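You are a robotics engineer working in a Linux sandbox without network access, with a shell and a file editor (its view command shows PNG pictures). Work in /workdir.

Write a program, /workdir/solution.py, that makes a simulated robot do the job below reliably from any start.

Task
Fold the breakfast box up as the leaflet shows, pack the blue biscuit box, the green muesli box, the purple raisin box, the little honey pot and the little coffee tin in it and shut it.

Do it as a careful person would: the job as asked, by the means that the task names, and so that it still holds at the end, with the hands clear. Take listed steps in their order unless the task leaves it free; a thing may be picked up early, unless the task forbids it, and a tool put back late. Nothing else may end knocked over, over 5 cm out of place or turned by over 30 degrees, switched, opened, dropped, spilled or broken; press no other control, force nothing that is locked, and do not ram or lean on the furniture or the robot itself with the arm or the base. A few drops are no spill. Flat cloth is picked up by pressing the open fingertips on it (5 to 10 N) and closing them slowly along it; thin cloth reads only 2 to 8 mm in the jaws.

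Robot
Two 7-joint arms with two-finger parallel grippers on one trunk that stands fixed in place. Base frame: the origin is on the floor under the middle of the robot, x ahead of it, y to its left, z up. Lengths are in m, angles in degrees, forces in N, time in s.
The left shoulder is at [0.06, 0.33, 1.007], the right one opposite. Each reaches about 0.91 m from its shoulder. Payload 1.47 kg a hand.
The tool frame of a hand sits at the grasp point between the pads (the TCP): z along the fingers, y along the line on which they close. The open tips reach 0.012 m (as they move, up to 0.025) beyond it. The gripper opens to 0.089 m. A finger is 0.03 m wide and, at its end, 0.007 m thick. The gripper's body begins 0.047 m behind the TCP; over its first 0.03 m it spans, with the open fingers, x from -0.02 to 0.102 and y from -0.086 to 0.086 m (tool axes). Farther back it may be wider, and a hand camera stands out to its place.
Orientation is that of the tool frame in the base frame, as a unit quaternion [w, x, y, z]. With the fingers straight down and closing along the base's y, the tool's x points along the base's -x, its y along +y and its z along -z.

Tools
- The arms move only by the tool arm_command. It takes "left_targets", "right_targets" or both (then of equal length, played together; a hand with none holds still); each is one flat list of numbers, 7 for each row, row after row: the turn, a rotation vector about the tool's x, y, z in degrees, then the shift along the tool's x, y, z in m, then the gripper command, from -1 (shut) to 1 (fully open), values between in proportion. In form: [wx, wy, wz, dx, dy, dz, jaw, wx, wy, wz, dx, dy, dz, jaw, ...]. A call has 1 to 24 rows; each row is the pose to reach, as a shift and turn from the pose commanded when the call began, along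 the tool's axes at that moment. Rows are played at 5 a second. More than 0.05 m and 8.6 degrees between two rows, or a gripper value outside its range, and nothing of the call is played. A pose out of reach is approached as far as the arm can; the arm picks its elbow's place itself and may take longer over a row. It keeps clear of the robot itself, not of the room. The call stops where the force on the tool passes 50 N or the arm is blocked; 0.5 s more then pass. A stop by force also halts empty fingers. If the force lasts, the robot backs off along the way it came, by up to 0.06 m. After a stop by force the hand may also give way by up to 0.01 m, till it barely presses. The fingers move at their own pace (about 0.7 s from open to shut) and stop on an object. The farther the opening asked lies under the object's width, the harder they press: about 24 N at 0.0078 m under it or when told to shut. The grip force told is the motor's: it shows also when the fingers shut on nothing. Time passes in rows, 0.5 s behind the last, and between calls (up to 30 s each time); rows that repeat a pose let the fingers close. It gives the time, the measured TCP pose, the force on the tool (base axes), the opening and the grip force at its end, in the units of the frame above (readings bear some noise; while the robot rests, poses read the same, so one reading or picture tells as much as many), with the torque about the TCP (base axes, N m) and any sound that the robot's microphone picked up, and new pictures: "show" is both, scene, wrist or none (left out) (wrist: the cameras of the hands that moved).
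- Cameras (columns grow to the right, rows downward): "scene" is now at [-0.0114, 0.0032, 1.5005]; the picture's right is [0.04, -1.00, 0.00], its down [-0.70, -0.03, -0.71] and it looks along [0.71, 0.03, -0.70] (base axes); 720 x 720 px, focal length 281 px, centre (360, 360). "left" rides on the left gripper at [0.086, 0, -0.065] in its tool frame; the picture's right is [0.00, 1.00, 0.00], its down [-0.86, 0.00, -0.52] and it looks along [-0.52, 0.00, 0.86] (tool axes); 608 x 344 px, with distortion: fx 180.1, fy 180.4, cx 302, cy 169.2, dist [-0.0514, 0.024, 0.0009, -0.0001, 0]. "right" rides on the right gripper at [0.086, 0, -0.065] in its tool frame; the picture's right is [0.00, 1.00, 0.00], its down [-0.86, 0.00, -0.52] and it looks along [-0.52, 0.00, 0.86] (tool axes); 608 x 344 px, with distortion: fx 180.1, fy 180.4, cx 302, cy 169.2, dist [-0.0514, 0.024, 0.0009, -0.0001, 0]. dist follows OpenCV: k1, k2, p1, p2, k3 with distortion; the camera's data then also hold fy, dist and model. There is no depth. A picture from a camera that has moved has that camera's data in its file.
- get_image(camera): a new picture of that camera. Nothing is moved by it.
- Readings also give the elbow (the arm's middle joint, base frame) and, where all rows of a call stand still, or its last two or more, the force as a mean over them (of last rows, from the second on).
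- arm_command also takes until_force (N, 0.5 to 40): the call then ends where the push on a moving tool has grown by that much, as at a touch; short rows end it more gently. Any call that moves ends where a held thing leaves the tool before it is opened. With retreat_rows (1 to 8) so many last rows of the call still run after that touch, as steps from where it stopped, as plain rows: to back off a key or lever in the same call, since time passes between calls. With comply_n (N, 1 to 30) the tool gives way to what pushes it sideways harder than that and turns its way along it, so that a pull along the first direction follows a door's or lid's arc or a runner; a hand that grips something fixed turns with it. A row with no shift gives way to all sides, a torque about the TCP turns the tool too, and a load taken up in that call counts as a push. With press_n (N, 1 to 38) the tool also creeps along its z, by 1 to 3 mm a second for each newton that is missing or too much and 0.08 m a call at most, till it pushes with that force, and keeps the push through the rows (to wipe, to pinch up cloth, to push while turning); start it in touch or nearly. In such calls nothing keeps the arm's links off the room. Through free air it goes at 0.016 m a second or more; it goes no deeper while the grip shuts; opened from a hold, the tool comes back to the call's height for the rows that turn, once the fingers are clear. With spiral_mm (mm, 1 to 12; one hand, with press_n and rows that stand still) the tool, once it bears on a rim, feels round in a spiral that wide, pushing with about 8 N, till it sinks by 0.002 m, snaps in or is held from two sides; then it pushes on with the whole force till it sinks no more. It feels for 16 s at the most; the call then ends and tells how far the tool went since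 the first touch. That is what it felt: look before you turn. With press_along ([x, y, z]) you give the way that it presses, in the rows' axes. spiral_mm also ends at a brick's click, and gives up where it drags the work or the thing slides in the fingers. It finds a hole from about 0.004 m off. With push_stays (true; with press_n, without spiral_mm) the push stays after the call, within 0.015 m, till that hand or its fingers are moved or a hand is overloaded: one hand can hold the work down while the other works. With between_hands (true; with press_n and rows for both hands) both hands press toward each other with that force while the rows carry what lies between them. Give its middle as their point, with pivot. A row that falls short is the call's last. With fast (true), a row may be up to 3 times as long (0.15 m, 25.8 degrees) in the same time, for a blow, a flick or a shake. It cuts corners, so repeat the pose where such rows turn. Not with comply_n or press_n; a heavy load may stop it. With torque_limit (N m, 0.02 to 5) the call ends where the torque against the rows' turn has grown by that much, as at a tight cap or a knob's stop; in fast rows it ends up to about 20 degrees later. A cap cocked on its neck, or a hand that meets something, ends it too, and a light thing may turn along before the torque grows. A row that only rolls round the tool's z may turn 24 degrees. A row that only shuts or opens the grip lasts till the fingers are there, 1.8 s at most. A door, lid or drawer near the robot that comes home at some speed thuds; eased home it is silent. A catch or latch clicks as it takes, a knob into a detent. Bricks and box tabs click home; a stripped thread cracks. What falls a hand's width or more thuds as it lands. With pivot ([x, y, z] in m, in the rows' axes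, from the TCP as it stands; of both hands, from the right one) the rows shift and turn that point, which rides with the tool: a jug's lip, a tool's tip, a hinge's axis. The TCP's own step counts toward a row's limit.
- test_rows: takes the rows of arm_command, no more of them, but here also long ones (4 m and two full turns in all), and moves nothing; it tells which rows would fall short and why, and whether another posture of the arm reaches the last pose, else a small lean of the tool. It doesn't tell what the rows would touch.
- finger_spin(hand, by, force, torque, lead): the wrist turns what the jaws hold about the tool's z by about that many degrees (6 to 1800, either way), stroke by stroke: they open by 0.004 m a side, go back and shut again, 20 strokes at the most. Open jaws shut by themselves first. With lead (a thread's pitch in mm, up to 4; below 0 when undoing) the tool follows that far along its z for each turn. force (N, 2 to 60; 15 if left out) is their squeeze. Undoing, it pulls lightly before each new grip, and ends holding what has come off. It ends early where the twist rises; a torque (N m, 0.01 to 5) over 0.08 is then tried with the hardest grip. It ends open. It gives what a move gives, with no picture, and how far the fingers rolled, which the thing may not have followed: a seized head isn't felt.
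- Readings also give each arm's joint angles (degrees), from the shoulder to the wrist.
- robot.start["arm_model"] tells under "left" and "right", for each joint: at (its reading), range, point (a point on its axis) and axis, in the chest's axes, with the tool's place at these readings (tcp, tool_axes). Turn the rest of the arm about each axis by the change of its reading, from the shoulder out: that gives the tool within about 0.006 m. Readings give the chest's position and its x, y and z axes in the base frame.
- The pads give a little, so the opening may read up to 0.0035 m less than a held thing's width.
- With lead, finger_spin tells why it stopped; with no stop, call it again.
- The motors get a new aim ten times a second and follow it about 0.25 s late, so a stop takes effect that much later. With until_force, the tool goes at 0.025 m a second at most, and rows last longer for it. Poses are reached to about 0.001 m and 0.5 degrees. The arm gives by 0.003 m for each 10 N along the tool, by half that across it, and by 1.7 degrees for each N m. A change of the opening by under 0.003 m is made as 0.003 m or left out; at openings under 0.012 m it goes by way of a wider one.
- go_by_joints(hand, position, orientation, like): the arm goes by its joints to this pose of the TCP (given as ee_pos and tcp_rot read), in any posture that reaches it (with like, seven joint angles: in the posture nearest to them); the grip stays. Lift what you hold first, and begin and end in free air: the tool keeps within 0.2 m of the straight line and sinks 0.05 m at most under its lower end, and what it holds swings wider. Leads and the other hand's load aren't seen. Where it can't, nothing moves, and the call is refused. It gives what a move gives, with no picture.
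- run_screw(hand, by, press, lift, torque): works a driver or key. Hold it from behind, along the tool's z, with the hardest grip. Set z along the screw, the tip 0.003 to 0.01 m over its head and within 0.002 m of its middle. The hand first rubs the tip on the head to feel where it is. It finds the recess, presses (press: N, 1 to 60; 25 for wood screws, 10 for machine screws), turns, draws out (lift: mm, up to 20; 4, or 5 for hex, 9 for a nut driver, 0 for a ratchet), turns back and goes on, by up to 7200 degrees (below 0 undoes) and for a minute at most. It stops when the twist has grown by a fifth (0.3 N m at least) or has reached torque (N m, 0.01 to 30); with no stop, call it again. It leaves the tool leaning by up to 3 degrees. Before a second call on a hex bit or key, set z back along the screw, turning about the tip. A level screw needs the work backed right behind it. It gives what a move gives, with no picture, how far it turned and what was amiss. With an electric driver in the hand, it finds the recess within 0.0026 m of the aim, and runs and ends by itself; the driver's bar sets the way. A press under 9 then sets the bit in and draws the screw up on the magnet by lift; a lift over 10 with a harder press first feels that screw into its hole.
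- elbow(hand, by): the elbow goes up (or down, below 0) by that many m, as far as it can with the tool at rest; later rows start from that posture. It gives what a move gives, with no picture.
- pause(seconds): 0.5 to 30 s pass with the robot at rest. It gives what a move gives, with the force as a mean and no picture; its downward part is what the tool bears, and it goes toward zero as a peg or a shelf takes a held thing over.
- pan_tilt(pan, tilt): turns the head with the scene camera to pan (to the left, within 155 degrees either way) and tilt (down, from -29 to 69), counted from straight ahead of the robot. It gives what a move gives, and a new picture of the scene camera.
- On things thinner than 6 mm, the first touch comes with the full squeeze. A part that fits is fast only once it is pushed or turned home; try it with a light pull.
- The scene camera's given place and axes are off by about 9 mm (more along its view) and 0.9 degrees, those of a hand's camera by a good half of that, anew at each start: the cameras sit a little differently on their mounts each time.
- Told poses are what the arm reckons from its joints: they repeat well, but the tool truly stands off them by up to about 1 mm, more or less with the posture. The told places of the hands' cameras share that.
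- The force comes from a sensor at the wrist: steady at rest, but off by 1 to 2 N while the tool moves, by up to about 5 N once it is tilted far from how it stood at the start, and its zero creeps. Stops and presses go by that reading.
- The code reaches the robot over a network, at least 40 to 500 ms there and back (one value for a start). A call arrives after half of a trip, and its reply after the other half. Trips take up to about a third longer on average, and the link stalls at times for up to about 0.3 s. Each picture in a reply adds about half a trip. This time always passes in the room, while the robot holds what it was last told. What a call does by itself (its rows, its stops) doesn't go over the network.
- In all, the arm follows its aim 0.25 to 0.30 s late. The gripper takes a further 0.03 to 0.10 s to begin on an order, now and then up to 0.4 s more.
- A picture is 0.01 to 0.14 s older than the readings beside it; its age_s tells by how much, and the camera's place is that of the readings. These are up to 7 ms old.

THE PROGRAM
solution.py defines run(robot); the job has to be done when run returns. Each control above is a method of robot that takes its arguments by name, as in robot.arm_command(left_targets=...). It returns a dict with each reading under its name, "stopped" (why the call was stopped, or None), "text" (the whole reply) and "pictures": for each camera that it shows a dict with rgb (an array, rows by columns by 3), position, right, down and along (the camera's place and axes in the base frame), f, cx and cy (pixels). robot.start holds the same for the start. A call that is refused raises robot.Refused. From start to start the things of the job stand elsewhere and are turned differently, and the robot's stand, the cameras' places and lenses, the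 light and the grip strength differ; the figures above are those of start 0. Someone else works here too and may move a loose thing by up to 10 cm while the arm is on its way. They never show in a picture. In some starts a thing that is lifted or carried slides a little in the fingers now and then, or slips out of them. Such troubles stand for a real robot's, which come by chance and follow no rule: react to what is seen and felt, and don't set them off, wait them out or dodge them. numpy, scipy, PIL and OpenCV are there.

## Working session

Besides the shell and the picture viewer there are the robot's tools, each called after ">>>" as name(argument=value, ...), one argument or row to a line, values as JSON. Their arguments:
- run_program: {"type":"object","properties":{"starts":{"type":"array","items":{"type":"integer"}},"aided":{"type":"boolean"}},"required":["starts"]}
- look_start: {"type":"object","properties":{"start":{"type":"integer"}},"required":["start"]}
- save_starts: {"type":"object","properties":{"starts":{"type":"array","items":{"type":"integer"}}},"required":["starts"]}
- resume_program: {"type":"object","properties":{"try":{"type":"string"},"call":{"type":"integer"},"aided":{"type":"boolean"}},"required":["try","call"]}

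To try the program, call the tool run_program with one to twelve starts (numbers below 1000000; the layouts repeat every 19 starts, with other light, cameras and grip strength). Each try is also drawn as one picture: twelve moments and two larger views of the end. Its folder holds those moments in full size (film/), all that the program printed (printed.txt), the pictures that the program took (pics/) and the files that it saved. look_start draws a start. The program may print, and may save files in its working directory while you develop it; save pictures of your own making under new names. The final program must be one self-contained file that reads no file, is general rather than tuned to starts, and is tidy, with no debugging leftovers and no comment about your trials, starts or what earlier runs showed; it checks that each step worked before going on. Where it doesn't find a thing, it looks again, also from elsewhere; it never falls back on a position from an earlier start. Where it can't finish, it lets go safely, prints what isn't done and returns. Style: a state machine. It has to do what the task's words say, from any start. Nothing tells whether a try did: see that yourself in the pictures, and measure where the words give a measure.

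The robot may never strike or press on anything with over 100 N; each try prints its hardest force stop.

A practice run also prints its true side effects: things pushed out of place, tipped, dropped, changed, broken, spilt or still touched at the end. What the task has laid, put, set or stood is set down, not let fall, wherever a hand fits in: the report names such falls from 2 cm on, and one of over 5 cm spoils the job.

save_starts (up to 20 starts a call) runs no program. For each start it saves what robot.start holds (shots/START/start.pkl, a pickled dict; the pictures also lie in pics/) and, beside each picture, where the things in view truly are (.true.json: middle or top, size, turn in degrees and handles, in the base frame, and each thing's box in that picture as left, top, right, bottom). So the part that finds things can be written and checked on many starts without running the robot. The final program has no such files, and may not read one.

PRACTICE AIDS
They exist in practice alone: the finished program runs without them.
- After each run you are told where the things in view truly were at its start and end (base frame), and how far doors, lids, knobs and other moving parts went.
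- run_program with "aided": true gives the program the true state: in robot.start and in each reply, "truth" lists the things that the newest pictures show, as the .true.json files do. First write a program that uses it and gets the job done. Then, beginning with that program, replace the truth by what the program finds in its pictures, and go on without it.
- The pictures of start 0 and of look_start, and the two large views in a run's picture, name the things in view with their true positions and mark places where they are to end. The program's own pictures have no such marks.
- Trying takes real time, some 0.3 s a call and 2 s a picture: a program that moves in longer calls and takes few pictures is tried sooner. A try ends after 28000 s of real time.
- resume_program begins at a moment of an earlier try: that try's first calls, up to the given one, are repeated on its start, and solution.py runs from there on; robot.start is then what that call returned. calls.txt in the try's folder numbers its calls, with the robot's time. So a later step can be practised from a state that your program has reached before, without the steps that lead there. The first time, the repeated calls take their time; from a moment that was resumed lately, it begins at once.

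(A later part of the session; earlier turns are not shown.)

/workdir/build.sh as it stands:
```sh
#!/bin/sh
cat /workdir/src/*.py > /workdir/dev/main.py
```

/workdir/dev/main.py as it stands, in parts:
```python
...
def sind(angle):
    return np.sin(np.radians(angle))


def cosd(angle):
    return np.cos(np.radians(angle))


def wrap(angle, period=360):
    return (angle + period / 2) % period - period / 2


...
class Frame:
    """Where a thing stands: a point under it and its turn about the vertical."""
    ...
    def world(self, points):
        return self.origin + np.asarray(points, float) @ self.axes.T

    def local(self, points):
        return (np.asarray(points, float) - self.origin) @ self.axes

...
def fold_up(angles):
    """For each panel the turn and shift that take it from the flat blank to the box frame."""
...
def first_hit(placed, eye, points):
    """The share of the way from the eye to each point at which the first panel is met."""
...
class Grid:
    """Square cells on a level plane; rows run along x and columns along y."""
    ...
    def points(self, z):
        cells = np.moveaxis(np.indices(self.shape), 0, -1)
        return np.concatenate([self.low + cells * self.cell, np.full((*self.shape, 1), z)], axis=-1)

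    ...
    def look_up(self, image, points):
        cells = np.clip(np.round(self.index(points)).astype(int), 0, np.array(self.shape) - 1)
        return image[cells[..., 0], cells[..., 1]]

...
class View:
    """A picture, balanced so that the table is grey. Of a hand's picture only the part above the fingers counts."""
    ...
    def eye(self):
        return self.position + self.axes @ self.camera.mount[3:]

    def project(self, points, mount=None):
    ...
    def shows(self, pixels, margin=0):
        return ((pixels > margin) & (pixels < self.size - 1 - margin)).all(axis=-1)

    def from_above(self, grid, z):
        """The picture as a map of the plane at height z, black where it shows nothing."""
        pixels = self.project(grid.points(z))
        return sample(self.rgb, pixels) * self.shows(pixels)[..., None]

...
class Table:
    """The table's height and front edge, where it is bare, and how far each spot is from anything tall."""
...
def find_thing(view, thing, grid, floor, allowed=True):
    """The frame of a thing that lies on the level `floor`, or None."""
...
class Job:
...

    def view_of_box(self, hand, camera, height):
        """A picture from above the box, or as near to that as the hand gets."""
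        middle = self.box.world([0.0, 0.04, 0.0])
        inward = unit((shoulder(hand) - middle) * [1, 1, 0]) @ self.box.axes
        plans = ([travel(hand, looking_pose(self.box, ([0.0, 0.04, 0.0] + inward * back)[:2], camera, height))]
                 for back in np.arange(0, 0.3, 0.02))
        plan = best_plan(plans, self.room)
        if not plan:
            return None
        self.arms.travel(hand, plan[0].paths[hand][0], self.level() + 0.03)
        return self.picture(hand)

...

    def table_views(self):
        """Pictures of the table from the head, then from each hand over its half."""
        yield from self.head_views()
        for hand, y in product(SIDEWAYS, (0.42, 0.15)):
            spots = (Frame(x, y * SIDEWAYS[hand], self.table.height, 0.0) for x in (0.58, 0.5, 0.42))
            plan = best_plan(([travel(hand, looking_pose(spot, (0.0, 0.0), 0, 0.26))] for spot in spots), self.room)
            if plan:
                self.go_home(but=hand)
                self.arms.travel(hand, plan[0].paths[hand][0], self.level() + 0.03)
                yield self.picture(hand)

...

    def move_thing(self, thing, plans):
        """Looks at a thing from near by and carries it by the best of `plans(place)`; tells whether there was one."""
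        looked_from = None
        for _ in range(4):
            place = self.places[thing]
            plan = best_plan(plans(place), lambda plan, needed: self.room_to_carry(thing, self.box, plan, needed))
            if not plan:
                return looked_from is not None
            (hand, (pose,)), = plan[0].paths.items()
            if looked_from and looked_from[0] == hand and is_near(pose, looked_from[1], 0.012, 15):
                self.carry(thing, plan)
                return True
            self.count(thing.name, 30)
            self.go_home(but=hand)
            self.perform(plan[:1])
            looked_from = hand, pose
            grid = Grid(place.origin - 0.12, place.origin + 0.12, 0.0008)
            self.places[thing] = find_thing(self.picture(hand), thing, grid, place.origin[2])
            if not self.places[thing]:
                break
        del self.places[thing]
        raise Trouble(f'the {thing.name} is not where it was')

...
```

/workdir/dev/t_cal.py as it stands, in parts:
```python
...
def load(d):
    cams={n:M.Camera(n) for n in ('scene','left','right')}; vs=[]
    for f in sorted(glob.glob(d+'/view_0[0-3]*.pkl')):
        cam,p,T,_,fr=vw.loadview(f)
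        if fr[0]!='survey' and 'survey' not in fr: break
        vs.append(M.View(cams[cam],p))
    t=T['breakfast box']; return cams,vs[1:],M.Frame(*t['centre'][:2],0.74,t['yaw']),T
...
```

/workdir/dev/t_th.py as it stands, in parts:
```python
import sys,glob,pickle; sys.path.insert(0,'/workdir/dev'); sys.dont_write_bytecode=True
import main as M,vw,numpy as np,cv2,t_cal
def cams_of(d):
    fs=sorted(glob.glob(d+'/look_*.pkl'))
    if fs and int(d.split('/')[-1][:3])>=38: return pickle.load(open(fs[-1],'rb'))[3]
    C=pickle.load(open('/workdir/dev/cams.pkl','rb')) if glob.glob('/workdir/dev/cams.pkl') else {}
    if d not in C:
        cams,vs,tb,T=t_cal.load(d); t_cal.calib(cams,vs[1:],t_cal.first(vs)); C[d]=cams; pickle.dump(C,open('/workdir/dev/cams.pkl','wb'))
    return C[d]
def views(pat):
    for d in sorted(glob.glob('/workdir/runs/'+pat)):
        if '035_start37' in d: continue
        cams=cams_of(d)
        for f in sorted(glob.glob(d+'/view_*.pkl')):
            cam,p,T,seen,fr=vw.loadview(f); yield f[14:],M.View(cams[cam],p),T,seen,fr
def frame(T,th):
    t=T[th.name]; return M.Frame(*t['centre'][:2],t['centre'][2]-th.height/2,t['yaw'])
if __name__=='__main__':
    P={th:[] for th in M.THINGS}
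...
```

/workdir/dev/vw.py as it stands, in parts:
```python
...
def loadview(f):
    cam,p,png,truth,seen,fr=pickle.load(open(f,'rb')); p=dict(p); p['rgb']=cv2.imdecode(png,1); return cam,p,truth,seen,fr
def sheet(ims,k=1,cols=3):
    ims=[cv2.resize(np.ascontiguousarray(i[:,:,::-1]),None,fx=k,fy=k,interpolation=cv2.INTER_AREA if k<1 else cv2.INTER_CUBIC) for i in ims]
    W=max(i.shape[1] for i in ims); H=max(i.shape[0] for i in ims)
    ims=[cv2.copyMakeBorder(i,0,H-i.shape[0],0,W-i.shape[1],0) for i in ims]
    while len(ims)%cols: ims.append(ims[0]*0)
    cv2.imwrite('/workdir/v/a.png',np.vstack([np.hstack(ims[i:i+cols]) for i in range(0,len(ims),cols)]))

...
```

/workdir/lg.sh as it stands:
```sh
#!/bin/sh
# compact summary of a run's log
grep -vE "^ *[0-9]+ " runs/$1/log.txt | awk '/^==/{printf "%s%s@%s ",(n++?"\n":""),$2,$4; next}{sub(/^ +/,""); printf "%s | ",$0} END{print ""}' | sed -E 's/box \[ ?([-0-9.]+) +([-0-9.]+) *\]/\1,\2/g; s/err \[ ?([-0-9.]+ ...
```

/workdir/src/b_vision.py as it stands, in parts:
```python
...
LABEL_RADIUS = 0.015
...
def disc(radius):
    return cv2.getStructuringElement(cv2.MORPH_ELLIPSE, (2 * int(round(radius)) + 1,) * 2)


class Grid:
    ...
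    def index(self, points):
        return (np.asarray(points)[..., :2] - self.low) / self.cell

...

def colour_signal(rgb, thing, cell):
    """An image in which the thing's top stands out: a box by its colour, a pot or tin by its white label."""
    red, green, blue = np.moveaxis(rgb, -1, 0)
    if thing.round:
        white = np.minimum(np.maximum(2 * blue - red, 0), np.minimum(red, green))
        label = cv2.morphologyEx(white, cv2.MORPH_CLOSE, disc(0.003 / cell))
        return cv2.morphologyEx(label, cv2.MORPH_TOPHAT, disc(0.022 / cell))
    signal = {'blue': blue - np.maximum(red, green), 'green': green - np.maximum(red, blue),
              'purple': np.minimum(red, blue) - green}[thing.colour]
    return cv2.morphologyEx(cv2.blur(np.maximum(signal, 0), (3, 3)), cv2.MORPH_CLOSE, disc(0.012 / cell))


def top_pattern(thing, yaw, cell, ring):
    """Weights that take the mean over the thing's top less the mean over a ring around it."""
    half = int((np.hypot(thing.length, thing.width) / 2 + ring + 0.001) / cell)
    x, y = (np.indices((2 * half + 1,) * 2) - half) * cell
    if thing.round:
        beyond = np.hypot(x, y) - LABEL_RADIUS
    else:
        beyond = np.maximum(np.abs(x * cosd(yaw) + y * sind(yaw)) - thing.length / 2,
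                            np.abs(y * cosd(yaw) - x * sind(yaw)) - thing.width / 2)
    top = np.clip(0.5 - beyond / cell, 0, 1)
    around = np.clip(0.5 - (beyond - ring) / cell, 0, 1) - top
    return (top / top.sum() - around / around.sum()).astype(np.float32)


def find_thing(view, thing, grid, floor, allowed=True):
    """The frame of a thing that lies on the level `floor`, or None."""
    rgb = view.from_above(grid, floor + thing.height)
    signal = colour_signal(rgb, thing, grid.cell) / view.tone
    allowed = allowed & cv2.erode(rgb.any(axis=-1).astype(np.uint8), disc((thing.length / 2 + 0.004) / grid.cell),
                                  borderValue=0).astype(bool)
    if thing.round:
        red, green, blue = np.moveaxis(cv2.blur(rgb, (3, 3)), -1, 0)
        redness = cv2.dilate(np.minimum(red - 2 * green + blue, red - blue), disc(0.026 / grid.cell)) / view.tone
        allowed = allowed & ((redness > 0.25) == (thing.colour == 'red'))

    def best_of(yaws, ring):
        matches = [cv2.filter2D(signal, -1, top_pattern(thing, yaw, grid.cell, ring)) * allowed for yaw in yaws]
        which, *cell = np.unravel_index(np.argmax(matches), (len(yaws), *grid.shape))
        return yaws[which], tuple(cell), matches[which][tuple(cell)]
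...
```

```bash
cd /workdir && cat dev/spy.py dev/harness.py; nproc; for d in runs/03[5678]_*; do echo -n "$(basename $d):$(ls $d/view_*.pkl 2>/dev/null | wc -l) "; done
```

```text
"""development wrapper: logs every call, keeps truth beside pictures, saves job states for resuming"""
import sys,pickle,json,numpy as np,traceback,time
from scipy.spatial.transform import Rotation as Rot
np.set_printoptions(suppress=True,precision=4,linewidth=200)
SH={'right side':'rS','left side':'lS','right front ear':'rfE','left front ear':'lfE','right back ear':'rbE','left back ear':'lbE','front wall':'FW','wall top':'WT','inner wall':'IW','back wall':'BW','lid':'LID','lid flap':'FL','left lid wing':'lW','right lid wing':'rW'}
class Spy:
    def __init__(s,robot,n=0):
        s._r=robot; s.start=robot.start; s.Refused=robot.Refused; s.n=n; s.job=None; s.ang={}; s.pb=None; s.truth={}; s.items={}
        s.log=open('log.txt','w',buffering=1); sys.stdout=s.log; s.np=0; s.t0=time.time()
        s._truth(robot.start)
    def _truth(s,r):
        for t in r.get('truth',[]): s.truth[t['name']]=t
    def __getattr__(s,name):
        if name.startswith('__'): raise AttributeError(name)
        f=getattr(s._r,name)
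        def call(**kw):
            r=f(**kw); s.n+=1; s._truth(r); s._log(name,kw,r); return r
        return call
    def _log(s,name,kw,r):
        import main as M
        fr=[f.name for f in traceback.extract_stack() if 'main.py' in f.filename and f.name not in ('run','command','play','move','move_both','note','<listcomp>','perform','picture','<genexpr>')]
        out=f'{s.n:3d} '+'>'.join(fr[-2:])
        box=getattr(s.job,'box',None) or M.Frame(0,0,0.74,0)
        f=lambda v,k=1:','.join(f'{x:.{k}f}' for x in v)
        hs=[h for h in ('left','right') if h+'_targets' in kw or kw.get('hand')==h or name=='pause']
        for h in hs:
            w,x,y,z=r[h+'_tcp_rot']; R=Rot.from_quat([x,y,z,w]).as_matrix(); wd=r[h+'_grip_width']
            tip=np.array(r[h+'_ee_pos'])+R[:,2]*M.tip_length(wd); q=r[h+'_joint angles']
            out+=f' {h[0]}({f(box.local(tip)*1000,0)}) F({f(box.axes.T@r[h+"_contact_force"],0)}) w{wd*1000:.0f}'.replace('-0,','0,').replace('-0)','0)')
            if abs(q[6])>160: out+=f' j7={q[6]:.0f}'
            if name=='elbow': out+=f' ELBOW {s.job.arms.elbow_lean(h):.0f}'
        T={t['name']:t for t in r.get('truth',[])}
        if 'breakfast box' in T:
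            t=T['breakfast box']; d=box.local(t['centre'])*1000; dy=(t['yaw']-box.yaw+180)%360-180
            v=np.r_[d,dy,t['tilt']]
            if s.pb is None or np.abs(v-s.pb).max()>1.2: out+=f' box({f(d,0)};{dy:.0f},{t["tilt"]})'; s.pb=v
        for k,t in sorted(T.items()):
            if 'moves' in t:
                k=SH[k[14:]]
                if abs(t['now']-s.ang.get(k,0))>1.5: out+=f' {k}={t["now"]:.0f}'; s.ang[k]=t['now']
            elif 'breakfast' not in k:
                c=np.array(t['centre']); o=s.items.get(k)
                if o is None: s.items[k]=c
                elif np.linalg.norm(c-o)>0.0025: out+=f' {k.split()[-2]}({f(box.local(c)*1000,0)};{(t["yaw"]-box.yaw+180)%360-180:.0f},{t.get("tilt")})'; s.items[k]=c
        known=('clock','left_','right_','chest','head pan','left joints allow','right joints allow','stops so far')
        extra=[l for l in r['text'].split('\n') if l and not l.startswith(known) and name!='get_image']
        extra=[l.replace('the force on the tool changed by as much as was asked; the commanded pose now lies on the row\'s line, as far along as the tool got','touch').replace('; the commanded pose is now the measured one','') for l in extra]
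        if extra: out+='  ## '+' / '.join(extra)[:220]
        for cam,p in r.get('pictures',{}).items():
            out+=f' pic:{cam}'
            if s.truth: pickle.dump((cam,{k:v for k,v in p.items() if k!='rgb'},__import__('cv2').imencode('.png',p['rgb'])[1],dict(s.truth),list(T),fr),open(f'view_{s.n:03d}_{cam}.pkl','wb'))
        print(out)
import sys,pickle,time,traceback,numpy as np,glob,os
import main as M
from spy import Spy,SH
STATES=('sides','ears','front_wall','lid_edges','back_wall','packing','shutting')
NAME={'flap':'lid flap','right wing':'right lid wing','left wing':'left lid wing'}
class Stop(Exception): pass
def go(robot,resume=None,truth=False,stop=None,patch=None):
    """resume=(try, call)"""
    spy=Spy(robot,resume[1] if resume else 0); snaps={}; Job=M.Job; first=None
    job=Job(spy); spy.job=job
    if resume:
        snaps={k:v for k,v in pickle.load(open(f'/workdir/runs/{resume[0]}/snaps.pkl','rb')).items() if k<=resume[1]}
        first,d,a,sp=pickle.loads(snaps[resume[1]]); job.__dict__.update(d); job.arms.__dict__.update(a); spy.truth={**sp,**spy.truth}
        job.places={next(t for t in M.THINGS if t.name==k.name):v for k,v in job.places.items()}; job.packed={t for t in M.THINGS if t.name in [k.name for k in job.packed]}
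    M.Job=lambda r:job
    def wrap(name):
        f=getattr(M,name)
        def g(job):
            if name==stop: raise Stop
            if spy.n not in snaps:
                a={k:v for k,v in job.arms.__dict__.items() if k!='robot'}; a['readings']={k:v for k,v in a['readings'].items() if k!='pictures'}
                snaps[spy.n]=pickle.dumps((name,{k:v for k,v in job.__dict__.items() if k not in('robot','arms')},a,spy.truth)); pickle.dump(snaps,open('snaps.pkl','wb'))
                print(f'== {name} at {spy.n} t={job.arms.readings["clock"]:.0f} real={time.time()-spy.t0:.0f} cpu={time.process_time():.0f}')
            return f(job)
        g.__name__=name; setattr(M,name,g)
    for n in STATES: wrap(n)
    if first:
        def survey(job): return getattr(M,first)
        M.survey=survey
    lab=Job.look_at_box
    def look_at_box(self):
        before=(self.box,dict(self.angles),dict(self.expected),self.locked); v=lab(self); t=spy.truth.get('breakfast box')
        pickle.dump((before,self.box,self.angles,self.cameras,self.table.height),open(f'look_{spy.n:03d}.pkl','wb'))
        e=f' err {np.round((self.box.origin[:2]-t["centre"][:2])*1000,1)} {M.wrap(self.box.yaw-t["yaw"]):.1f}' if t else ''
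        ta={n:spy.truth.get('breakfast box '+NAME.get(n,n),{}).get('now') for n in M.PANELS}
        e+=''.join(f' {SH[NAME.get(n,n)]}={self.angles[n]:.0f}/{a:.0f}' for n,a in ta.items() if a is not None and (n in before[2] or abs(a-self.angles[n])>4))
        print(f'   box {np.round(self.box.origin[:2],3)} {self.box.yaw:.1f}{e}'); return v
    ft=Job.feel_table
    def feel_table(self):
        h=ft(self); print(f'   table {h:.4f}'); return h
    Job.feel_table=feel_table
    Job.look_at_box=look_at_box
    if patch: patch(job)
    try: M.run(spy)
    except Stop: print('stopped')
    except Exception: print(traceback.format_exc())
    print(f'end t={job.arms.readings["clock"]:.0f} real={time.time()-spy.t0:.0f} cpu={time.process_time():.0f}')

def first_look(job):
    def work(job,*a,**k):
        spy=job.robot
        for th in M.THINGS:
            t=spy.truth.get(th.name); p=job.places.get(th)
            print('  ',th.colour,'MISSING' if not p else 'no truth' if not t else f'{np.round((p.origin[:2]-t["centre"][:2])*1000)} {0 if th.round else M.wrap(p.yaw-t["yaw"],180):.0f}')
        pickle.dump((job.table,job.box,job.places,job.cameras),open('first.pkl','wb')); raise Stop
    type(job).work=work
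2
035_start19:49 035_start26:49 035_start32:104 035_start37:93 036_start38:10 036_start39:10 036_start40:10 036_start41:10 036_start42:10 036_start43:10 036_start44:10 036_start45:10 036_start46:10 036_start48:10 036_start49:10 036_start50:10 037_start52:12 037_start53:12 037_start54:12 037_start55:12 038_start56:66 038_start57:86 038_start64:155 038_start70:69 
```

```bash
cd /workdir && cat > dev/t_ev.py <<'E'
import sys,glob,pickle; sys.path.insert(0,'/workdir/dev'); sys.dont_write_bytecode=True
import main as M,vw,numpy as np,cv2,t_th
from collections import Counter
def truebox(T):
    t=T['breakfast box']; a={n:(T.get('breakfast box '+vw.NAME.get(n,n),{}).get('now',0.) if n!='base' else 0.) for n in M.PANELS}
    return M.Frame(*t['centre'][:2],0.74,t['yaw']),a
def cases(pat='03[5678]_*'):
    """(file, view, mode, thing, grid, floor, allowed, true frame or None, visible)"""
    for f,v,T,seen,fr in t_th.views(pat):
        if 'breakfast box' not in T: continue
        box,ang=truebox(T); locked=ang['inner wall']>60; placed=M.fold_up(ang)
        P={th:t_th.frame(T,th) for th in M.THINGS if th.name in T}
        def vis(th):
            p=P[th]; pts=p.world([[x*th.length*.4,y*th.width*.4,th.height] for x in(-1,0,1) for y in (-1,0,1)])
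            return np.mean(v.shows(v.project(pts),2)&(M.first_hit(placed,box.local(v.eye()),box.local(pts))>1))
        def inbox(p): return locked and (np.abs(box.local(p.origin)[:2])<(0.1,0.066)).all()
        if 'move_thing' in fr:
            axis=v.axes[:,2]; spot=v.eye()+axis*(0.75-v.eye()[2])/axis[2]
            th=min(P,key=lambda th:np.linalg.norm((P[th].origin-spot)[:2]))
            g=M.Grid(P[th].origin-0.12,P[th].origin+0.12,0.0008)
            yield f,v,'near',th,g,P[th].origin[2],True,P[th],vis(th),P,box,ang
        elif 'look_at_box' in fr and 'view_of_box' in fr and locked and ang['lid']<50:
            g=M.Grid(box.origin-0.16,box.origin+0.16,0.001); ins=(np.abs(box.local(g.points(0))[...,:2])<(0.09,0.05)).all(-1)
            for th in P: yield f,v,'inside',th,g,0.74+M.CARD,ins,P[th] if inbox(P[th]) else None,vis(th),P,box,ang
        elif 'table_views' in fr:
            g=M.Grid((0.28,-0.7),(1.0,0.7),0.002); pts=g.points(0.74)
            d=f.split('/')[0]; sn=glob.glob(f'/workdir/runs/{d}/snaps.pkl')
            tab=tabs(d); al=(pts[...,0]>tab.front-0.01)&(M.Table.grid.look_up(tab.free,pts)>0.012)
            if locked: al&=(np.abs(box.local(pts)[...,:2])>(0.11,0.075)).any(-1)
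            for th in P: yield f,v,'hand' if v.camera.on_hand else 'head',th,g,0.74,al,None if inbox(P[th]) else P[th],vis(th),P,box,ang
TB={}
def tabs(d):
    if d not in TB:
        s=pickle.load(open(f'/workdir/runs/{d}/snaps.pkl','rb')); TB[d]=pickle.loads(s[min(s)])[1]['table']
    return TB[d]
def patch(v,p,th,r=0.05):
    g=M.Grid(p.origin-r,p.origin+r,0.001); return np.clip(v.from_above(g,p.origin[2]+th.height),0,255).astype(np.uint8)
if __name__=='__main__':
    C=Counter(); ims=[]; bad=[]; errs={}
    for f,v,mode,th,g,fl,al,tp,vis,P,box,ang in cases(sys.argv[1] if sys.argv[1:] else '03[5678]_*'):
        p=M.find_thing(v,th,g,fl,al)
        if p is None: k='miss' if tp and vis>0.7 else 'none'
        elif tp and np.linalg.norm((p.origin-tp.origin)[:2])<0.015:
            k='ok'; errs.setdefault(mode,[]).append((np.linalg.norm((p.origin-tp.origin)[:2])*1000,0 if th.round else abs(M.wrap(p.yaw-tp.yaw,180)),vis,f,th.colour))
        else: k='false'
        C[mode,k]+=1
        if k in('miss','false'):
            q=p or tp; o=min(P,key=lambda o:np.linalg.norm((P[o].origin-q.origin)[:2]))
            bad.append((f,mode,k,th.colour,round(vis,1),o.colour,round(np.linalg.norm((P[o].origin-q.origin)[:2])*1000))); ims.append(patch(v,q,th))
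    print(sorted(C.items()))
    for m,e in errs.items():
        print(m,'err pct',np.percentile([x[0] for x in e],[50,95,100]).round(1),np.percentile([x[1] for x in e],[50,95,100]).round(1), [(round(x[0],1),round(x[1]),round(x[2],1),*x[3:]) for x in sorted(e)[-2:]])
    G=Counter((b[0].split('/')[0],)+b[1:4]+b[5:6] for b in bad)
    for k,n in G.items(): print(k,n,next(b[0].split('/')[1]+str(b[4::2]) for b in bad if (b[0].split('/')[0],)+b[1:4]+b[5:6]==k))
    seen=set(); I=[]
    for b,i in zip(bad,ims):
        k=(b[0].split('/')[0],)+b[1:4]+b[5:6]
        if k not in seen: seen.add(k); I.append(i)
    if I: vw.sheet(I,1.5,8)
E
time python3 dev/t_ev.py
```

```text
[(('hand', 'none'), 119), (('hand', 'ok'), 21), (('head', 'false'), 6), (('head', 'none'), 274), (('head', 'ok'), 465), (('inside', 'false'), 19), (('inside', 'miss'), 7), (('inside', 'none'), 397), (('inside', 'ok'), 217), (('near', 'miss'), 1), (('near', 'ok'), 53)]
near err pct [1.1 2.5 2.9] [0. 1. 2.] [(np.float64(2.9), 0, np.float64(1.0), '038_start56/view_393_left.pkl', 'purple'), (np.float64(2.9), 0, np.float64(1.0), '038_start57/view_058_left.pkl', 'blue')]
inside err pct [1.  2.2 3.6] [0. 1. 2.] [(np.float64(3.2), 0, np.float64(1.0), '038_start57/view_361_left.pkl', 'blue'), (np.float64(3.6), 0, np.float64(1.0), '038_start56/view_388_left.pkl', 'gold')]
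head err pct [ 2.2  5.1 11.7] [ 0.  4. 19.] [(np.float64(10.8), 15, np.float64(0.7), '038_start56/view_346_scene.pkl', 'purple'), (np.float64(11.7), 19, np.float64(0.7), '038_start56/view_302_scene.pkl', 'purple')]
hand err pct [2.2 2.2 2.2] [0. 0. 0.] [(np.float64(2.2), 0, np.float64(1.0), '038_start64/view_575_left.pkl', 'red'), (np.float64(2.2), 0, np.float64(1.0), '038_start64/view_577_left.pkl', 'red')]
('038_start57', 'inside', 'false', 'red', 'purple') 8 view_374_left.pkl(np.float64(0.0), 11)
('038_start64', 'inside', 'false', 'gold', 'purple') 1 view_350_left.pkl(np.float64(0.0), 12)
('038_start64', 'inside', 'false', 'red', 'purple') 10 view_350_left.pkl(np.float64(0.0), 12)
('038_start64', 'inside', 'miss', 'purple', 'purple') 7 view_402_left.pkl(np.float64(1.0), 0)
('038_start64', 'near', 'miss', 'purple', 'purple') 1 view_422_left.pkl(np.float64(1.0), 0)
('038_start70', 'head', 'false', 'gold', 'green') 5 view_337_scene.pkl(np.float64(1.0), 148)
('038_start70', 'head', 'false', 'gold', 'gold') 1 view_364_scene.pkl(np.float64(1.0), 414)
real	5m15.871s
user	5m9.981s
sys	0m2.121s
```

View /workdir/v/a.png

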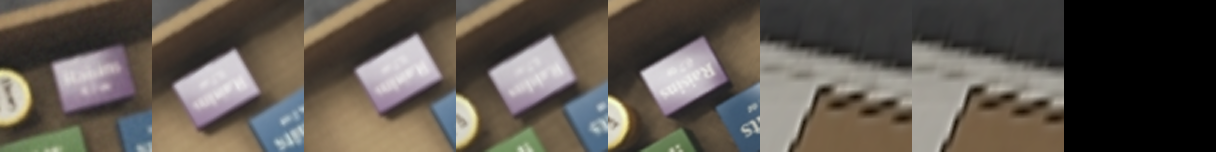

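```bash
cd /workdir && cat > dev/t_x.py <<'E'
import sys,glob,pickle; sys.path.insert(0,'/workdir/dev'); sys.dont_write_bytecode=True
import main as M,vw,numpy as np,cv2,t_ev,t_th
d='038_start70'; tab=t_ev.tabs(d); cams=t_th.cams_of('/workdir/runs/'+d); ims=[]
fs=sorted(glob.glob(f'/workdir/runs/{d}/view_*_scene.pkl')); print([f[-13:-10] for f in fs])
for f in (fs[2],f'/workdir/runs/{d}/view_337_scene.pkl'):
    cam,p,T,seen,fr=vw.loadview(f); v=M.View(cams[cam],p); im=np.clip(v.from_above(M.Table.grid,0.76),0,255).astype(np.uint8).copy()
    im[(tab.free>0.012)&(tab.free<0.017)]=(255,0,0); ims.append(im[::-1,::-1]); print([ (k,np.round(t['centre'],3).tolist()) for k,t in T.items() if 'moves' not in t])
vw.sheet(ims,1.6,2)
E
python3 dev/t_x.py; ./lg.sh 038_start70 | tail -22 | cut -c1-200
```

```text
['003', '004', '005', '030', '034', '046', '059', '070', '092', '103', '121', '131', '152', '162', '184', '219', '237', '260', '269', '291', '306', '325', '337', '350', '364', '375', '389', '404']
ears@179 0.539,-0.04 0.2 e(0.5,-0.2) 0.2 rbE=85/89 lbE=85/89 | 
front_wall@184 
front_wall@214 0.539,-0.042 0.3 e(-0.4,-0.9) 0.3 FW=90/89 WT=87/90 IW=90/90 rS=89/89 rfE=82/90 lS=91/89 lfE=97/90 | 
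lid_edges@219 
lid_edges@231 0.541,-0.044 0.8 e(0.6,-0.6) -0.2 FL=38/45 | 
lid_edges@253 0.541,-0.043 1.5 e(0.2,-0.1) 0.5 FL=38/45 rW=87/89 | 
lid_edges@265 0.617,-0.161 -0.1 e(0.5,-0.3) -0.1 FL=38/45 | 
lid_edges@284 0.616,-0.162 -0.2 e(0.3,-0.5) -0.2 FL=38/45 lW=88/89 | 
back_wall@291 
back_wall@300 0.616,-0.162 -0.3 e(0.1,-0.6) -0.3 FL=38/45 | 
back_wall@319 0.617,-0.163 -0.1 e(0.7,-1.3) -0.1 BW=43/43 FL=38/44 | 
packing@325 
packing@333 0.617,-0.163 -0.1 e(0.7,-1.3) -0.1 FL=38/44 | 
packing@345 0.617,-0.163 -0.2 e(0.7,-1.5) -0.2 FL=38/44 | 
packing@359 0.617,-0.163 -0.1 e(0.1,-1.3) -0.1 FL=38/44 | 
packing@369 0.556,-0.041 -74.6 e(-0.5,-2.7) 0.4 FL=38/44 | 
packing@385 0.556,-0.04 -74.7 e(-0.7,-2.2) 0.3 FL=38/44 | 
packing@399 0.556,-0.041 -74.6 e(-0.7,-1.6) 0.4 FL=38/44 | 
packing@413 0.556,-0.04 -74.8 e(-0.6,-1.4) 0.2 FL=38/44 | 
shutting@415 
shutting@420 0.556,-0.101 0.3 e(1.1,-1.8) 0.3 FL=38/44 | 
shutting@441 0.556,-0.104 0.1 e(2.2,0.8) 0.1 BW=87/88 LID=92/93 FL=48/87 rbE=85/90 lbE=85/90 | The box is folded, packed and shut. | end t=1236 real=2592 cpu=71 | Traceback (most recent call last):
  File "/workdir/dev/t_x.py", line 7, in <module>
    im[(tab.free>0.012)&(tab.free<0.017)]=(255,0,0); ims.append(im[::-1,::-1]); print([ (k,np.round(t['centre'],3).tolist()) for k,t in T.items() if 'moves' not in t])
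                                                                                                    ~^^^^^^^^^^
KeyError: 'centre'
```

View /workdir/v/a.png

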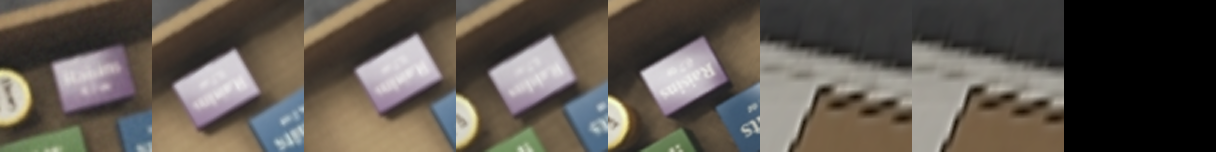

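```bash
cd /workdir && sed -i "s/if 'moves' not in t\]/if 'centre' in t and 'moves' not in t]/" dev/t_x.py && python3 dev/t_x.py
```

```text
['003', '004', '005', '030', '034', '046', '059', '070', '092', '103', '121', '131', '152', '162', '184', '219', '237', '260', '269', '291', '306', '325', '337', '350', '364', '375', '389', '404']
[('breakfast box', [0.633, -0.192, 0.741]), ('blue biscuit box', [0.546, 0.18, 0.75]), ('green muesli box', [0.762, -0.481, 0.75]), ('purple raisin box', [0.676, 0.22, 0.749]), ('little honey pot', [0.552, -0.433, 0.75]), ('little coffee tin', [0.565, 0.356, 0.75])]
[('breakfast box', [0.616, -0.162, 0.741]), ('blue biscuit box', [0.691, 0.392, 0.75]), ('green muesli box', [0.762, -0.481, 0.75]), ('purple raisin box', [0.63, 0.481, 0.749]), ('little honey pot', [0.679, -0.189, 0.753]), ('little coffee tin', [0.565, 0.356, 0.75])]
```

View /workdir/v/a.png

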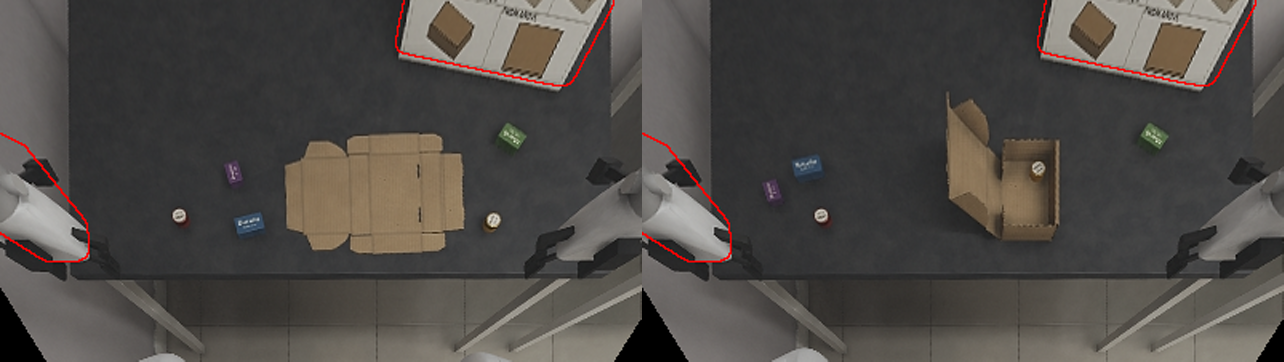

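```bash
cd /workdir && cat > dev/t_ds.py <<'E'
# dataset of rectified patches round the true things
import sys,glob,pickle; sys.path.insert(0,'/workdir/dev'); sys.dont_write_bytecode=True
import main as M,vw,numpy as np,cv2,t_th,t_ev
D=[]
for f,v,T,seen,fr in t_th.views('03[5678]_*'):
    if 'breakfast box' not in T: continue
    box,ang=t_ev.truebox(T); placed=M.fold_up(ang)
    for th in M.THINGS:
        if th.name not in seen: continue
        p=t_th.frame(T,th); pts=p.world([[x*th.length*.45,y*th.width*.45,th.height] for x in(-1,0,1) for y in (-1,0,1)])
        if not (v.shows(v.project(pts),2)&(M.first_hit(placed,box.local(v.eye()),box.local(pts))>1)).all(): continue
        if v.camera.on_hand and np.linalg.norm((v.eye()-p.origin)[:2])>0.3: continue
        if not v.camera.on_hand and 'head_views' not in fr: continue
        g=M.Grid(p.origin-0.05,p.origin+0.05,0.001)
        D.append((f,v.camera.name,th.colour,v.tone,p.yaw,v.from_above(g,p.origin[2]+th.height).astype(np.float16),v.eye()-p.origin))
pickle.dump(D,open('/workdir/dev/patches.pkl','wb')); print(len(D))
E
python3 dev/t_ds.py; cat > dev/t_x.py <<'E'
import sys,pickle; sys.path.insert(0,'/workdir/dev'); sys.dont_write_bytecode=True
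import main as M,numpy as np,cv2
np.set_printoptions(precision=2,suppress=True,linewidth=200)
D=pickle.load(open('/workdir/dev/patches.pkl','rb')); x,y=(np.indices((101,101))-50); r=np.hypot(x,y)
pc=lambda a:np.percentile(a,[0,2,50,98,100],axis=0).T
for hand in (0,1):
  print('hand' if hand else 'head','tone',pc([d[3] for d in D if (d[1]!='scene')==hand]))
  for th in M.THINGS:
    L=[d for d in D if d[2]==th.colour and (d[1]!='scene')==hand]; F=[]
    for f,c,_,tone,yaw,rgb,e in L:
        rgb=rgb.astype(np.float32)/tone; R,G,B=np.moveaxis(rgb,-1,0)
        if th.round:
            lab=rgb[(r<12)]; lab=np.percentile(lab,75,axis=0); ring=(r>15)&(r<20)
            F.append([lab[1],lab[0]-lab[1],lab[1]-lab[2],(R-G)[ring].mean(),(G-B)[ring].mean(),G[ring].mean()])
        else:
            top=(abs(x*M.cosd(yaw)+y*M.sind(yaw))<th.length*400)&(abs(y*M.cosd(yaw)-x*M.sind(yaw))<th.width*400); m=np.median(rgb[top],axis=0)
            F.append([m[1],m[0]-m[1],m[2]-m[1],m[2]-m[0]])
    print(' ',th.colour,len(L))
    for n,row in zip(['G','R-G','G-B','ring R-G','ring G-B','ring G'] if th.round else ['G','R-G','B-G','B-R'],pc(F)): print('     ',n,row)
E
python3 dev/t_x.py
```

```text
1716
head tone [48.28 48.28 57.43 67.92 67.92]
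  blue 274
      G [1.51 1.52 1.73 2.01 2.02]
      R-G [-0.42 -0.38 -0.33 -0.28 -0.27]
      B-G [0.25 0.27 0.31 0.44 0.46]
      B-R [0.54 0.56 0.64 0.81 0.88]
  green 274
      G [2.   2.06 2.38 2.66 2.7 ]
      R-G [-0.43 -0.42 -0.37 -0.3  -0.29]
      B-G [-0.78 -0.77 -0.71 -0.6  -0.59]
      B-R [-0.39 -0.38 -0.33 -0.29 -0.27]
  purple 266
      G [1.15 1.15 1.4  1.6  1.62]
      R-G [0.35 0.36 0.41 0.45 0.47]
      B-G [0.29 0.3  0.44 0.54 0.59]
      B-R [-0.1  -0.07  0.02  0.12  0.14]
  gold 194
      G [3.18 3.22 3.83 4.06 4.09]
      R-G [-0.08 -0.05  0.04  0.13  0.17]
      G-B [0.06 0.09 0.21 0.29 0.34]
      ring R-G [0.11 0.11 0.15 0.27 0.28]
      ring G-B [0.25 0.25 0.34 0.41 0.45]
      ring G [1.67 1.74 2.2  2.37 2.46]
  red 274
      G [3.24 3.26 3.47 3.67 3.71]
      R-G [-0.03  0.01  0.06  0.13  0.14]
      G-B [0.09 0.11 0.19 0.23 0.29]
      ring R-G [0.11 0.12 0.21 0.32 0.33]
      ring G-B [0.06 0.07 0.09 0.11 0.12]
      ring G [1.48 1.53 1.91 2.08 2.12]
hand tone [45.98 52.   65.04 73.62 77.24]
  blue 75
      G [1.39 1.42 1.86 3.46 3.62]
      R-G [-0.47 -0.44 -0.37 -0.12 -0.11]
      B-G [0.06 0.06 0.33 0.45 0.46]
      B-R [0.17 0.19 0.71 0.88 0.93]
  green 111
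      G [1.65 1.71 2.1  2.69 2.85]
      R-G [-0.48 -0.45 -0.35 -0.27 -0.22]
      B-G [-0.82 -0.8  -0.64 -0.53 -0.46]
      B-R [-0.38 -0.37 -0.3  -0.25 -0.24]
  purple 87
      G [0.98 1.03 1.66 3.44 3.55]
      R-G [0.06 0.06 0.28 0.48 0.5 ]
      B-G [0.06 0.07 0.26 0.57 0.62]
      B-R [-0.08 -0.07  0.01  0.1   0.12]
  gold 121
      G [2.48 2.59 3.11 3.6  3.75]
      R-G [-0.01  0.01  0.08  0.13  0.14]
      G-B [0.13 0.13 0.22 0.28 0.29]
      ring R-G [0.06 0.08 0.21 0.28 0.3 ]
      ring G-B [0.39 0.44 0.65 0.84 0.92]
      ring G [1.64 1.74 2.28 2.81 2.88]
  red 40
      G [2.7  2.78 3.24 3.53 3.58]
      R-G [0.04 0.04 0.07 0.1  0.11]
      G-B [0.17 0.17 0.2  0.24 0.25]
      ring R-G [0.3  0.3  0.51 0.88 0.92]
      ring G-B [0.08 0.08 0.11 0.17 0.18]
      ring G [1.29 1.36 1.65 2.12 2.14]
```

```bash
cd /workdir && python3 - <<'E'
import sys; sys.path.insert(0,'dev'); import ed
s=open('src/b_vision.py').read()
i=s.index('def colour_signal(')
s=s[:i]+'''def colour_signal(rgb, thing, cell):
    """An image in which the thing's top stands out: a box by its colour, a pot or tin by its white label."""
    red, green, blue = np.moveaxis(rgb, -1, 0)
    if thing.round:
        white = np.minimum(np.maximum(2 * blue - red, 0), np.minimum(red, green))
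        label = cv2.morphologyEx(white, cv2.MORPH_CLOSE, disc(0.003 / cell))
        return cv2.morphologyEx(label, cv2.MORPH_TOPHAT, disc(0.022 / cell))
    tint = {'blue': np.minimum(blue - red, 2 * (blue - green)) / 2, 'purple': np.minimum(red, blue) - green,
            'green': green - np.maximum(red, blue)}[thing.colour]
    tint = np.maximum(cv2.blur(tint, (3, 3)), 0)
    if thing.colour != 'green':
        tint *= np.interp(green, [2.2, 3.4], [1, 4])
    return cv2.morphologyEx(tint, cv2.MORPH_CLOSE, disc(0.012 / cell))


def top_pattern(thing, yaw, cell, ring):
    """Weights that take the mean over the thing's top less the mean over a ring around it.

    Of a round thing's ring only the sector toward `yaw` counts, if that is given.
    """
    half = int((np.hypot(thing.length, thing.width) / 2 + ring + 0.001) / cell)
    x, y = (np.indices((2 * half + 1,) * 2) - half) * cell
    along, across = x * cosd(yaw or 0) + y * sind(yaw or 0), y * cosd(yaw or 0) - x * sind(yaw or 0)
    if thing.round:
        beyond = np.hypot(x, y) - LABEL_RADIUS
    else:
        beyond = np.maximum(np.abs(along) - thing.length / 2, np.abs(across) - thing.width / 2)
    top = np.clip(0.5 - beyond / cell, 0, 1)
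    around = np.clip(0.5 - (beyond - ring) / cell, 0, 1) - top
    if thing.round and yaw is not None:
        around *= along > 2 * np.abs(across)
    return (top / top.sum() - around / around.sum()).astype(np.float32)


def find_thing(view, thing, grid, floor, allowed=True):
    """The frame of a thing that lies on the level `floor`, or None."""
    rgb = view.from_above(grid, floor + thing.height) / view.tone
    signal = colour_signal(rgb, thing, grid.cell)
    allowed = allowed & cv2.erode(rgb.any(axis=-1).astype(np.uint8), disc((thing.length / 2 + 0.004) / grid.cell),
                                  borderValue=0).astype(bool)

    def matches(yaws, ring):
        return np.array([cv2.filter2D(signal, -1, top_pattern(thing, yaw, grid.cell, ring)) for yaw in yaws])

    def best_of(yaws, ring):
        contrasts = matches(yaws, ring) * allowed
        which, *cell = np.unravel_index(contrasts.argmax(), contrasts.shape)
        return yaws[which], tuple(cell), contrasts.max()

    if thing.round:
        red, green, blue = np.moveaxis(cv2.blur(rgb, (3, 3)), -1, 0)
        redness = cv2.dilate(np.minimum(red - 2 * green + blue, red - 2 * blue + green), disc(0.026 / grid.cell))
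        cream = cv2.GaussianBlur(green - blue, (0, 0), 0.006 / grid.cell) > 0.02
        closed = matches(range(0, 360, 45), 0.005).min(axis=0) > 0.5
        allowed = allowed & cream & closed & ((redness > 0.25) == (thing.colour == 'red'))
    yaw, cell, contrast = best_of([None], 0.005) if thing.round else best_of(np.arange(0, 180, 12), 0.02)
    if contrast < (0.85 if thing.round else 0.14):
        return None
    if not thing.round:
        allowed = allowed & (np.linalg.norm(np.moveaxis(np.indices(grid.shape), 0, -1) - cell, axis=-1)
                             < 0.008 / grid.cell)
        yaw, cell, _ = best_of(yaw + np.arange(-10, 10.1, 1), 0.005)
    return Frame(*(grid.low + np.array(cell) * grid.cell), floor, yaw or 0.0)
'''
open('src/b_vision.py','w').write(s)
E
./build.sh; (python3 dev/t_ev.py '03[567]_*' > /tmp/e1.txt &  python3 dev/t_ev.py '038_*' > /tmp/e2.txt; wait); cat /tmp/e1.txt /tmp/e2.txt | sed 's/np.float64//g'
```

```text
[(('head', 'ok'), 20), (('inside', 'none'), 195), (('inside', 'ok'), 50), (('near', 'ok'), 11)]
near err pct [1.1 2.4 2.4] [0. 1. 1.] [((2.4), 0, (1.0), '035_start32/view_044_left.pkl', 'blue'), ((2.4), 1, (1.0), '035_start32/view_283_left.pkl', 'purple')]
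inside err pct [1. 2. 2.] [0. 1. 1.] [((2.0), 0, (1.0), '035_start32/view_487_right.pkl', 'gold'), ((2.0), 0, (1.0), '035_start32/view_495_right.pkl', 'gold')]
head err pct [2.2 3.2 3.6] [0.  2.1 3. ] [((3.2), 0, (1.0), '037_start53/view_033_scene.pkl', 'green'), ((3.6), 3, (1.0), '037_start55/view_033_scene.pkl', 'purple')]
[(('hand', 'none'), 119), (('hand', 'ok'), 21), (('head', 'none'), 280), (('head', 'ok'), 445), (('inside', 'none'), 221), (('inside', 'ok'), 174), (('near', 'ok'), 43)]
head err pct [ 2.2  5.1 11.7] [ 0.  4. 19.] [((10.8), 19, (0.7), '038_start56/view_346_scene.pkl', 'purple'), ((11.7), 19, (0.7), '038_start56/view_302_scene.pkl', 'purple')]
near err pct [1.1 2.5 2.9] [0. 1. 1.] [((2.9), 0, (1.0), '038_start56/view_393_left.pkl', 'purple'), ((2.9), 0, (1.0), '038_start57/view_058_left.pkl', 'blue')]
inside err pct [1.  2.2 3.6] [0. 1. 1.] [((3.2), 0, (1.0), '038_start57/view_361_left.pkl', 'blue'), ((3.6), 0, (1.0), '038_start56/view_388_left.pkl', 'gold')]
hand err pct [2.2 2.2 2.2] [0. 0. 0.] [((2.2), 0, (1.0), '038_start64/view_575_left.pkl', 'red'), ((2.2), 0, (1.0), '038_start64/view_577_left.pkl', 'red')]
```

```bash
cd /workdir && cat > dev/t_x.py <<'E'
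import sys,pickle; sys.path.insert(0,'/workdir/dev'); sys.dont_write_bytecode=True
import main as M,numpy as np,cv2
np.set_printoptions(precision=2,suppress=True,linewidth=200)
D=pickle.load(open('/workdir/dev/patches.pkl','rb'))
pc=lambda a:np.percentile(a,[0,2,50,98,100],axis=0).T
for hand in (0,1):
  print('hand' if hand else 'head')
  for th in M.THINGS:
    L=[d for d in D if d[2]==th.colour and (d[1]!='scene')==hand]; F=[]; cell=0.001 if hand else 0.002
    for f,c,_,tone,yaw,rgb,e in L:
        rgb=rgb.astype(np.float32)/tone
        if not hand: rgb=np.ascontiguousarray(rgb[::2,::2])
        sig=M.colour_signal(rgb,th,cell); n=len(rgb); x,y=np.indices((n,n))-n//2; near=np.hypot(x,y)*cell<0.008
        m=cv2.filter2D(sig,-1,M.top_pattern(th,None if th.round else yaw,cell,0.005 if th.round else 0.02))*near; k=np.unravel_index(m.argmax(),m.shape)
        if th.round:
            R,G,B=np.moveaxis(cv2.blur(rgb,(3,3)),-1,0)
            F.append([m[k],min(cv2.filter2D(sig,-1,M.top_pattern(th,a,cell,0.005))[k] for a in range(0,360,45)),cv2.GaussianBlur(G-B,(0,0),0.006/cell)[k],cv2.dilate(np.minimum(R-2*G+B,R-2*B+G),M.disc(0.026/cell))[k]])
        else: F.append([m[k]])
    print(' ',th.colour,len(L),' | '.join(f'{n} {row}' for n,row in zip(['contrast','closed','cream','red'],pc(F))))
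E
python3 dev/t_x.py
```

```text
head
  blue 274 contrast [0.26 0.26 0.31 0.45 0.51]
  green 274 contrast [0.28 0.28 0.32 0.37 0.4 ]
  purple 266 contrast [0.3  0.31 0.35 0.46 0.54]
  gold 194 contrast [1.47 1.48 1.75 1.84 1.87] | closed [0.99 1.03 1.4  1.64 1.68] | cream [0.09 0.11 0.22 0.28 0.3 ] | red [0.   0.   0.03 0.08 0.11]
  red 274 contrast [1.19 1.21 1.46 1.77 1.79] | closed [0.8  0.82 1.16 1.58 1.61] | cream [0.11 0.13 0.2  0.23 0.25] | red [0.48 0.53 0.61 0.75 0.77]
hand
  blue 75 contrast [0.18 0.22 0.34 0.46 0.47]
  green 111 contrast [0.26 0.28 0.35 0.43 0.45]
  purple 87 contrast [0.15 0.21 0.34 0.45 0.48]
  gold 121 contrast [0.85 1.07 1.45 1.79 1.91] | closed [0.57 0.76 1.28 1.7  1.83] | cream [0.17 0.17 0.25 0.3  0.31] | red [0.01 0.01 0.03 0.08 0.09]
  red 40 contrast [1.1  1.13 1.39 1.67 1.76] | closed [0.98 1.02 1.28 1.56 1.61] | cream [0.17 0.18 0.21 0.25 0.26] | red [0.59 0.59 0.82 1.18 1.35]
```

```bash
cd /workdir && sed -i "s/elif 'table_views' in fr:/elif 'table_views' in fr or ('head_views' in fr and 'survey' in fr and 'find_box' not in fr):/" dev/t_ev.py && sed -i 's/(0.85 if thing.round else 0.14)/(0.45 if thing.round else 0.07)/; s/min(axis=0) > 0.5$/min(axis=0) > 0.25/' dev/main.py && (python3 dev/t_ev.py '03[567]_*' > /tmp/e1.txt &  python3 dev/t_ev.py '038_*' > /tmp/e2.txt; wait); cat /tmp/e1.txt /tmp/e2.txt | sed 's/np.float64//g' | cut -c1-250; ./build.sh
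```

```text
[(('hand', 'none'), 119), (('hand', 'ok'), 21), (('head', 'false'), 15), (('head', 'none'), 265), (('head', 'ok'), 465), (('inside', 'none'), 221), (('inside', 'ok'), 174), (('near', 'ok'), 43)]
head err pct [ 2.2  5.1 11.7] [ 0.  4. 19.] [((10.8), 19, (0.7), '038_start56/view_346_scene.pkl', 'purple'), ((11.7), 19, (0.7), '038_start56/view_302_scene.pkl', 'purple')]
near err pct [1.1 2.5 2.9] [0. 1. 1.] [((2.9), 0, (1.0), '038_start56/view_393_left.pkl', 'purple'), ((2.9), 0, (1.0), '038_start57/view_058_left.pkl', 'blue')]
inside err pct [1.  2.2 3.6] [0. 1. 1.] [((3.2), 0, (1.0), '038_start57/view_361_left.pkl', 'blue'), ((3.6), 0, (1.0), '038_start56/view_388_left.pkl', 'gold')]
hand err pct [2.2 2.2 2.2] [0. 0. 0.] [((2.2), 0, (1.0), '038_start64/view_575_left.pkl', 'red'), ((2.2), 0, (1.0), '038_start64/view_577_left.pkl', 'red')]
('038_start64', 'head', 'false', 'gold', 'red') 9 view_406_scene.pkl((0.9), 233)
('038_start70', 'head', 'false', 'gold', 'green') 4 view_337_scene.pkl((1.0), 244)
('038_start70', 'head', 'false', 'gold', 'gold') 2 view_350_scene.pkl((1.0), 297)Traceback (most recent call last):
  File "/workdir/dev/t_ev.py", line 40, in <module>
    for f,v,mode,th,g,fl,al,tp,vis,P,box,ang in cases(sys.argv[1] if sys.argv[1:] else '03[5678]_*'):
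                                                ~~~~~^^^^^^^^^^^^^^^^^^^^^^^^^^^^^^^^^^^^^^^^^^^^^^^
  File "/workdir/dev/t_ev.py", line 28, in cases
    tab=tabs(d); al=(pts[...,0]>tab.front-0.01)&(M.Table.grid.look_up(tab.free,pts)>0.012)
  File "/workdir/dev/t_ev.py", line 34, in tabs
    s=pickle.load(open(f'/workdir/runs/{d}/snaps.pkl','rb')); TB[d]=pickle.loads(s[min(s)])[1]['table']
                  ~~~~^^^^^^^^^^^^^^^^^^^^^^^^^^^^^^^^^^^^^
FileNotFoundError: [Errno 2] No such file or directory: '/workdir/runs/036_start38/snaps.pkl'
```

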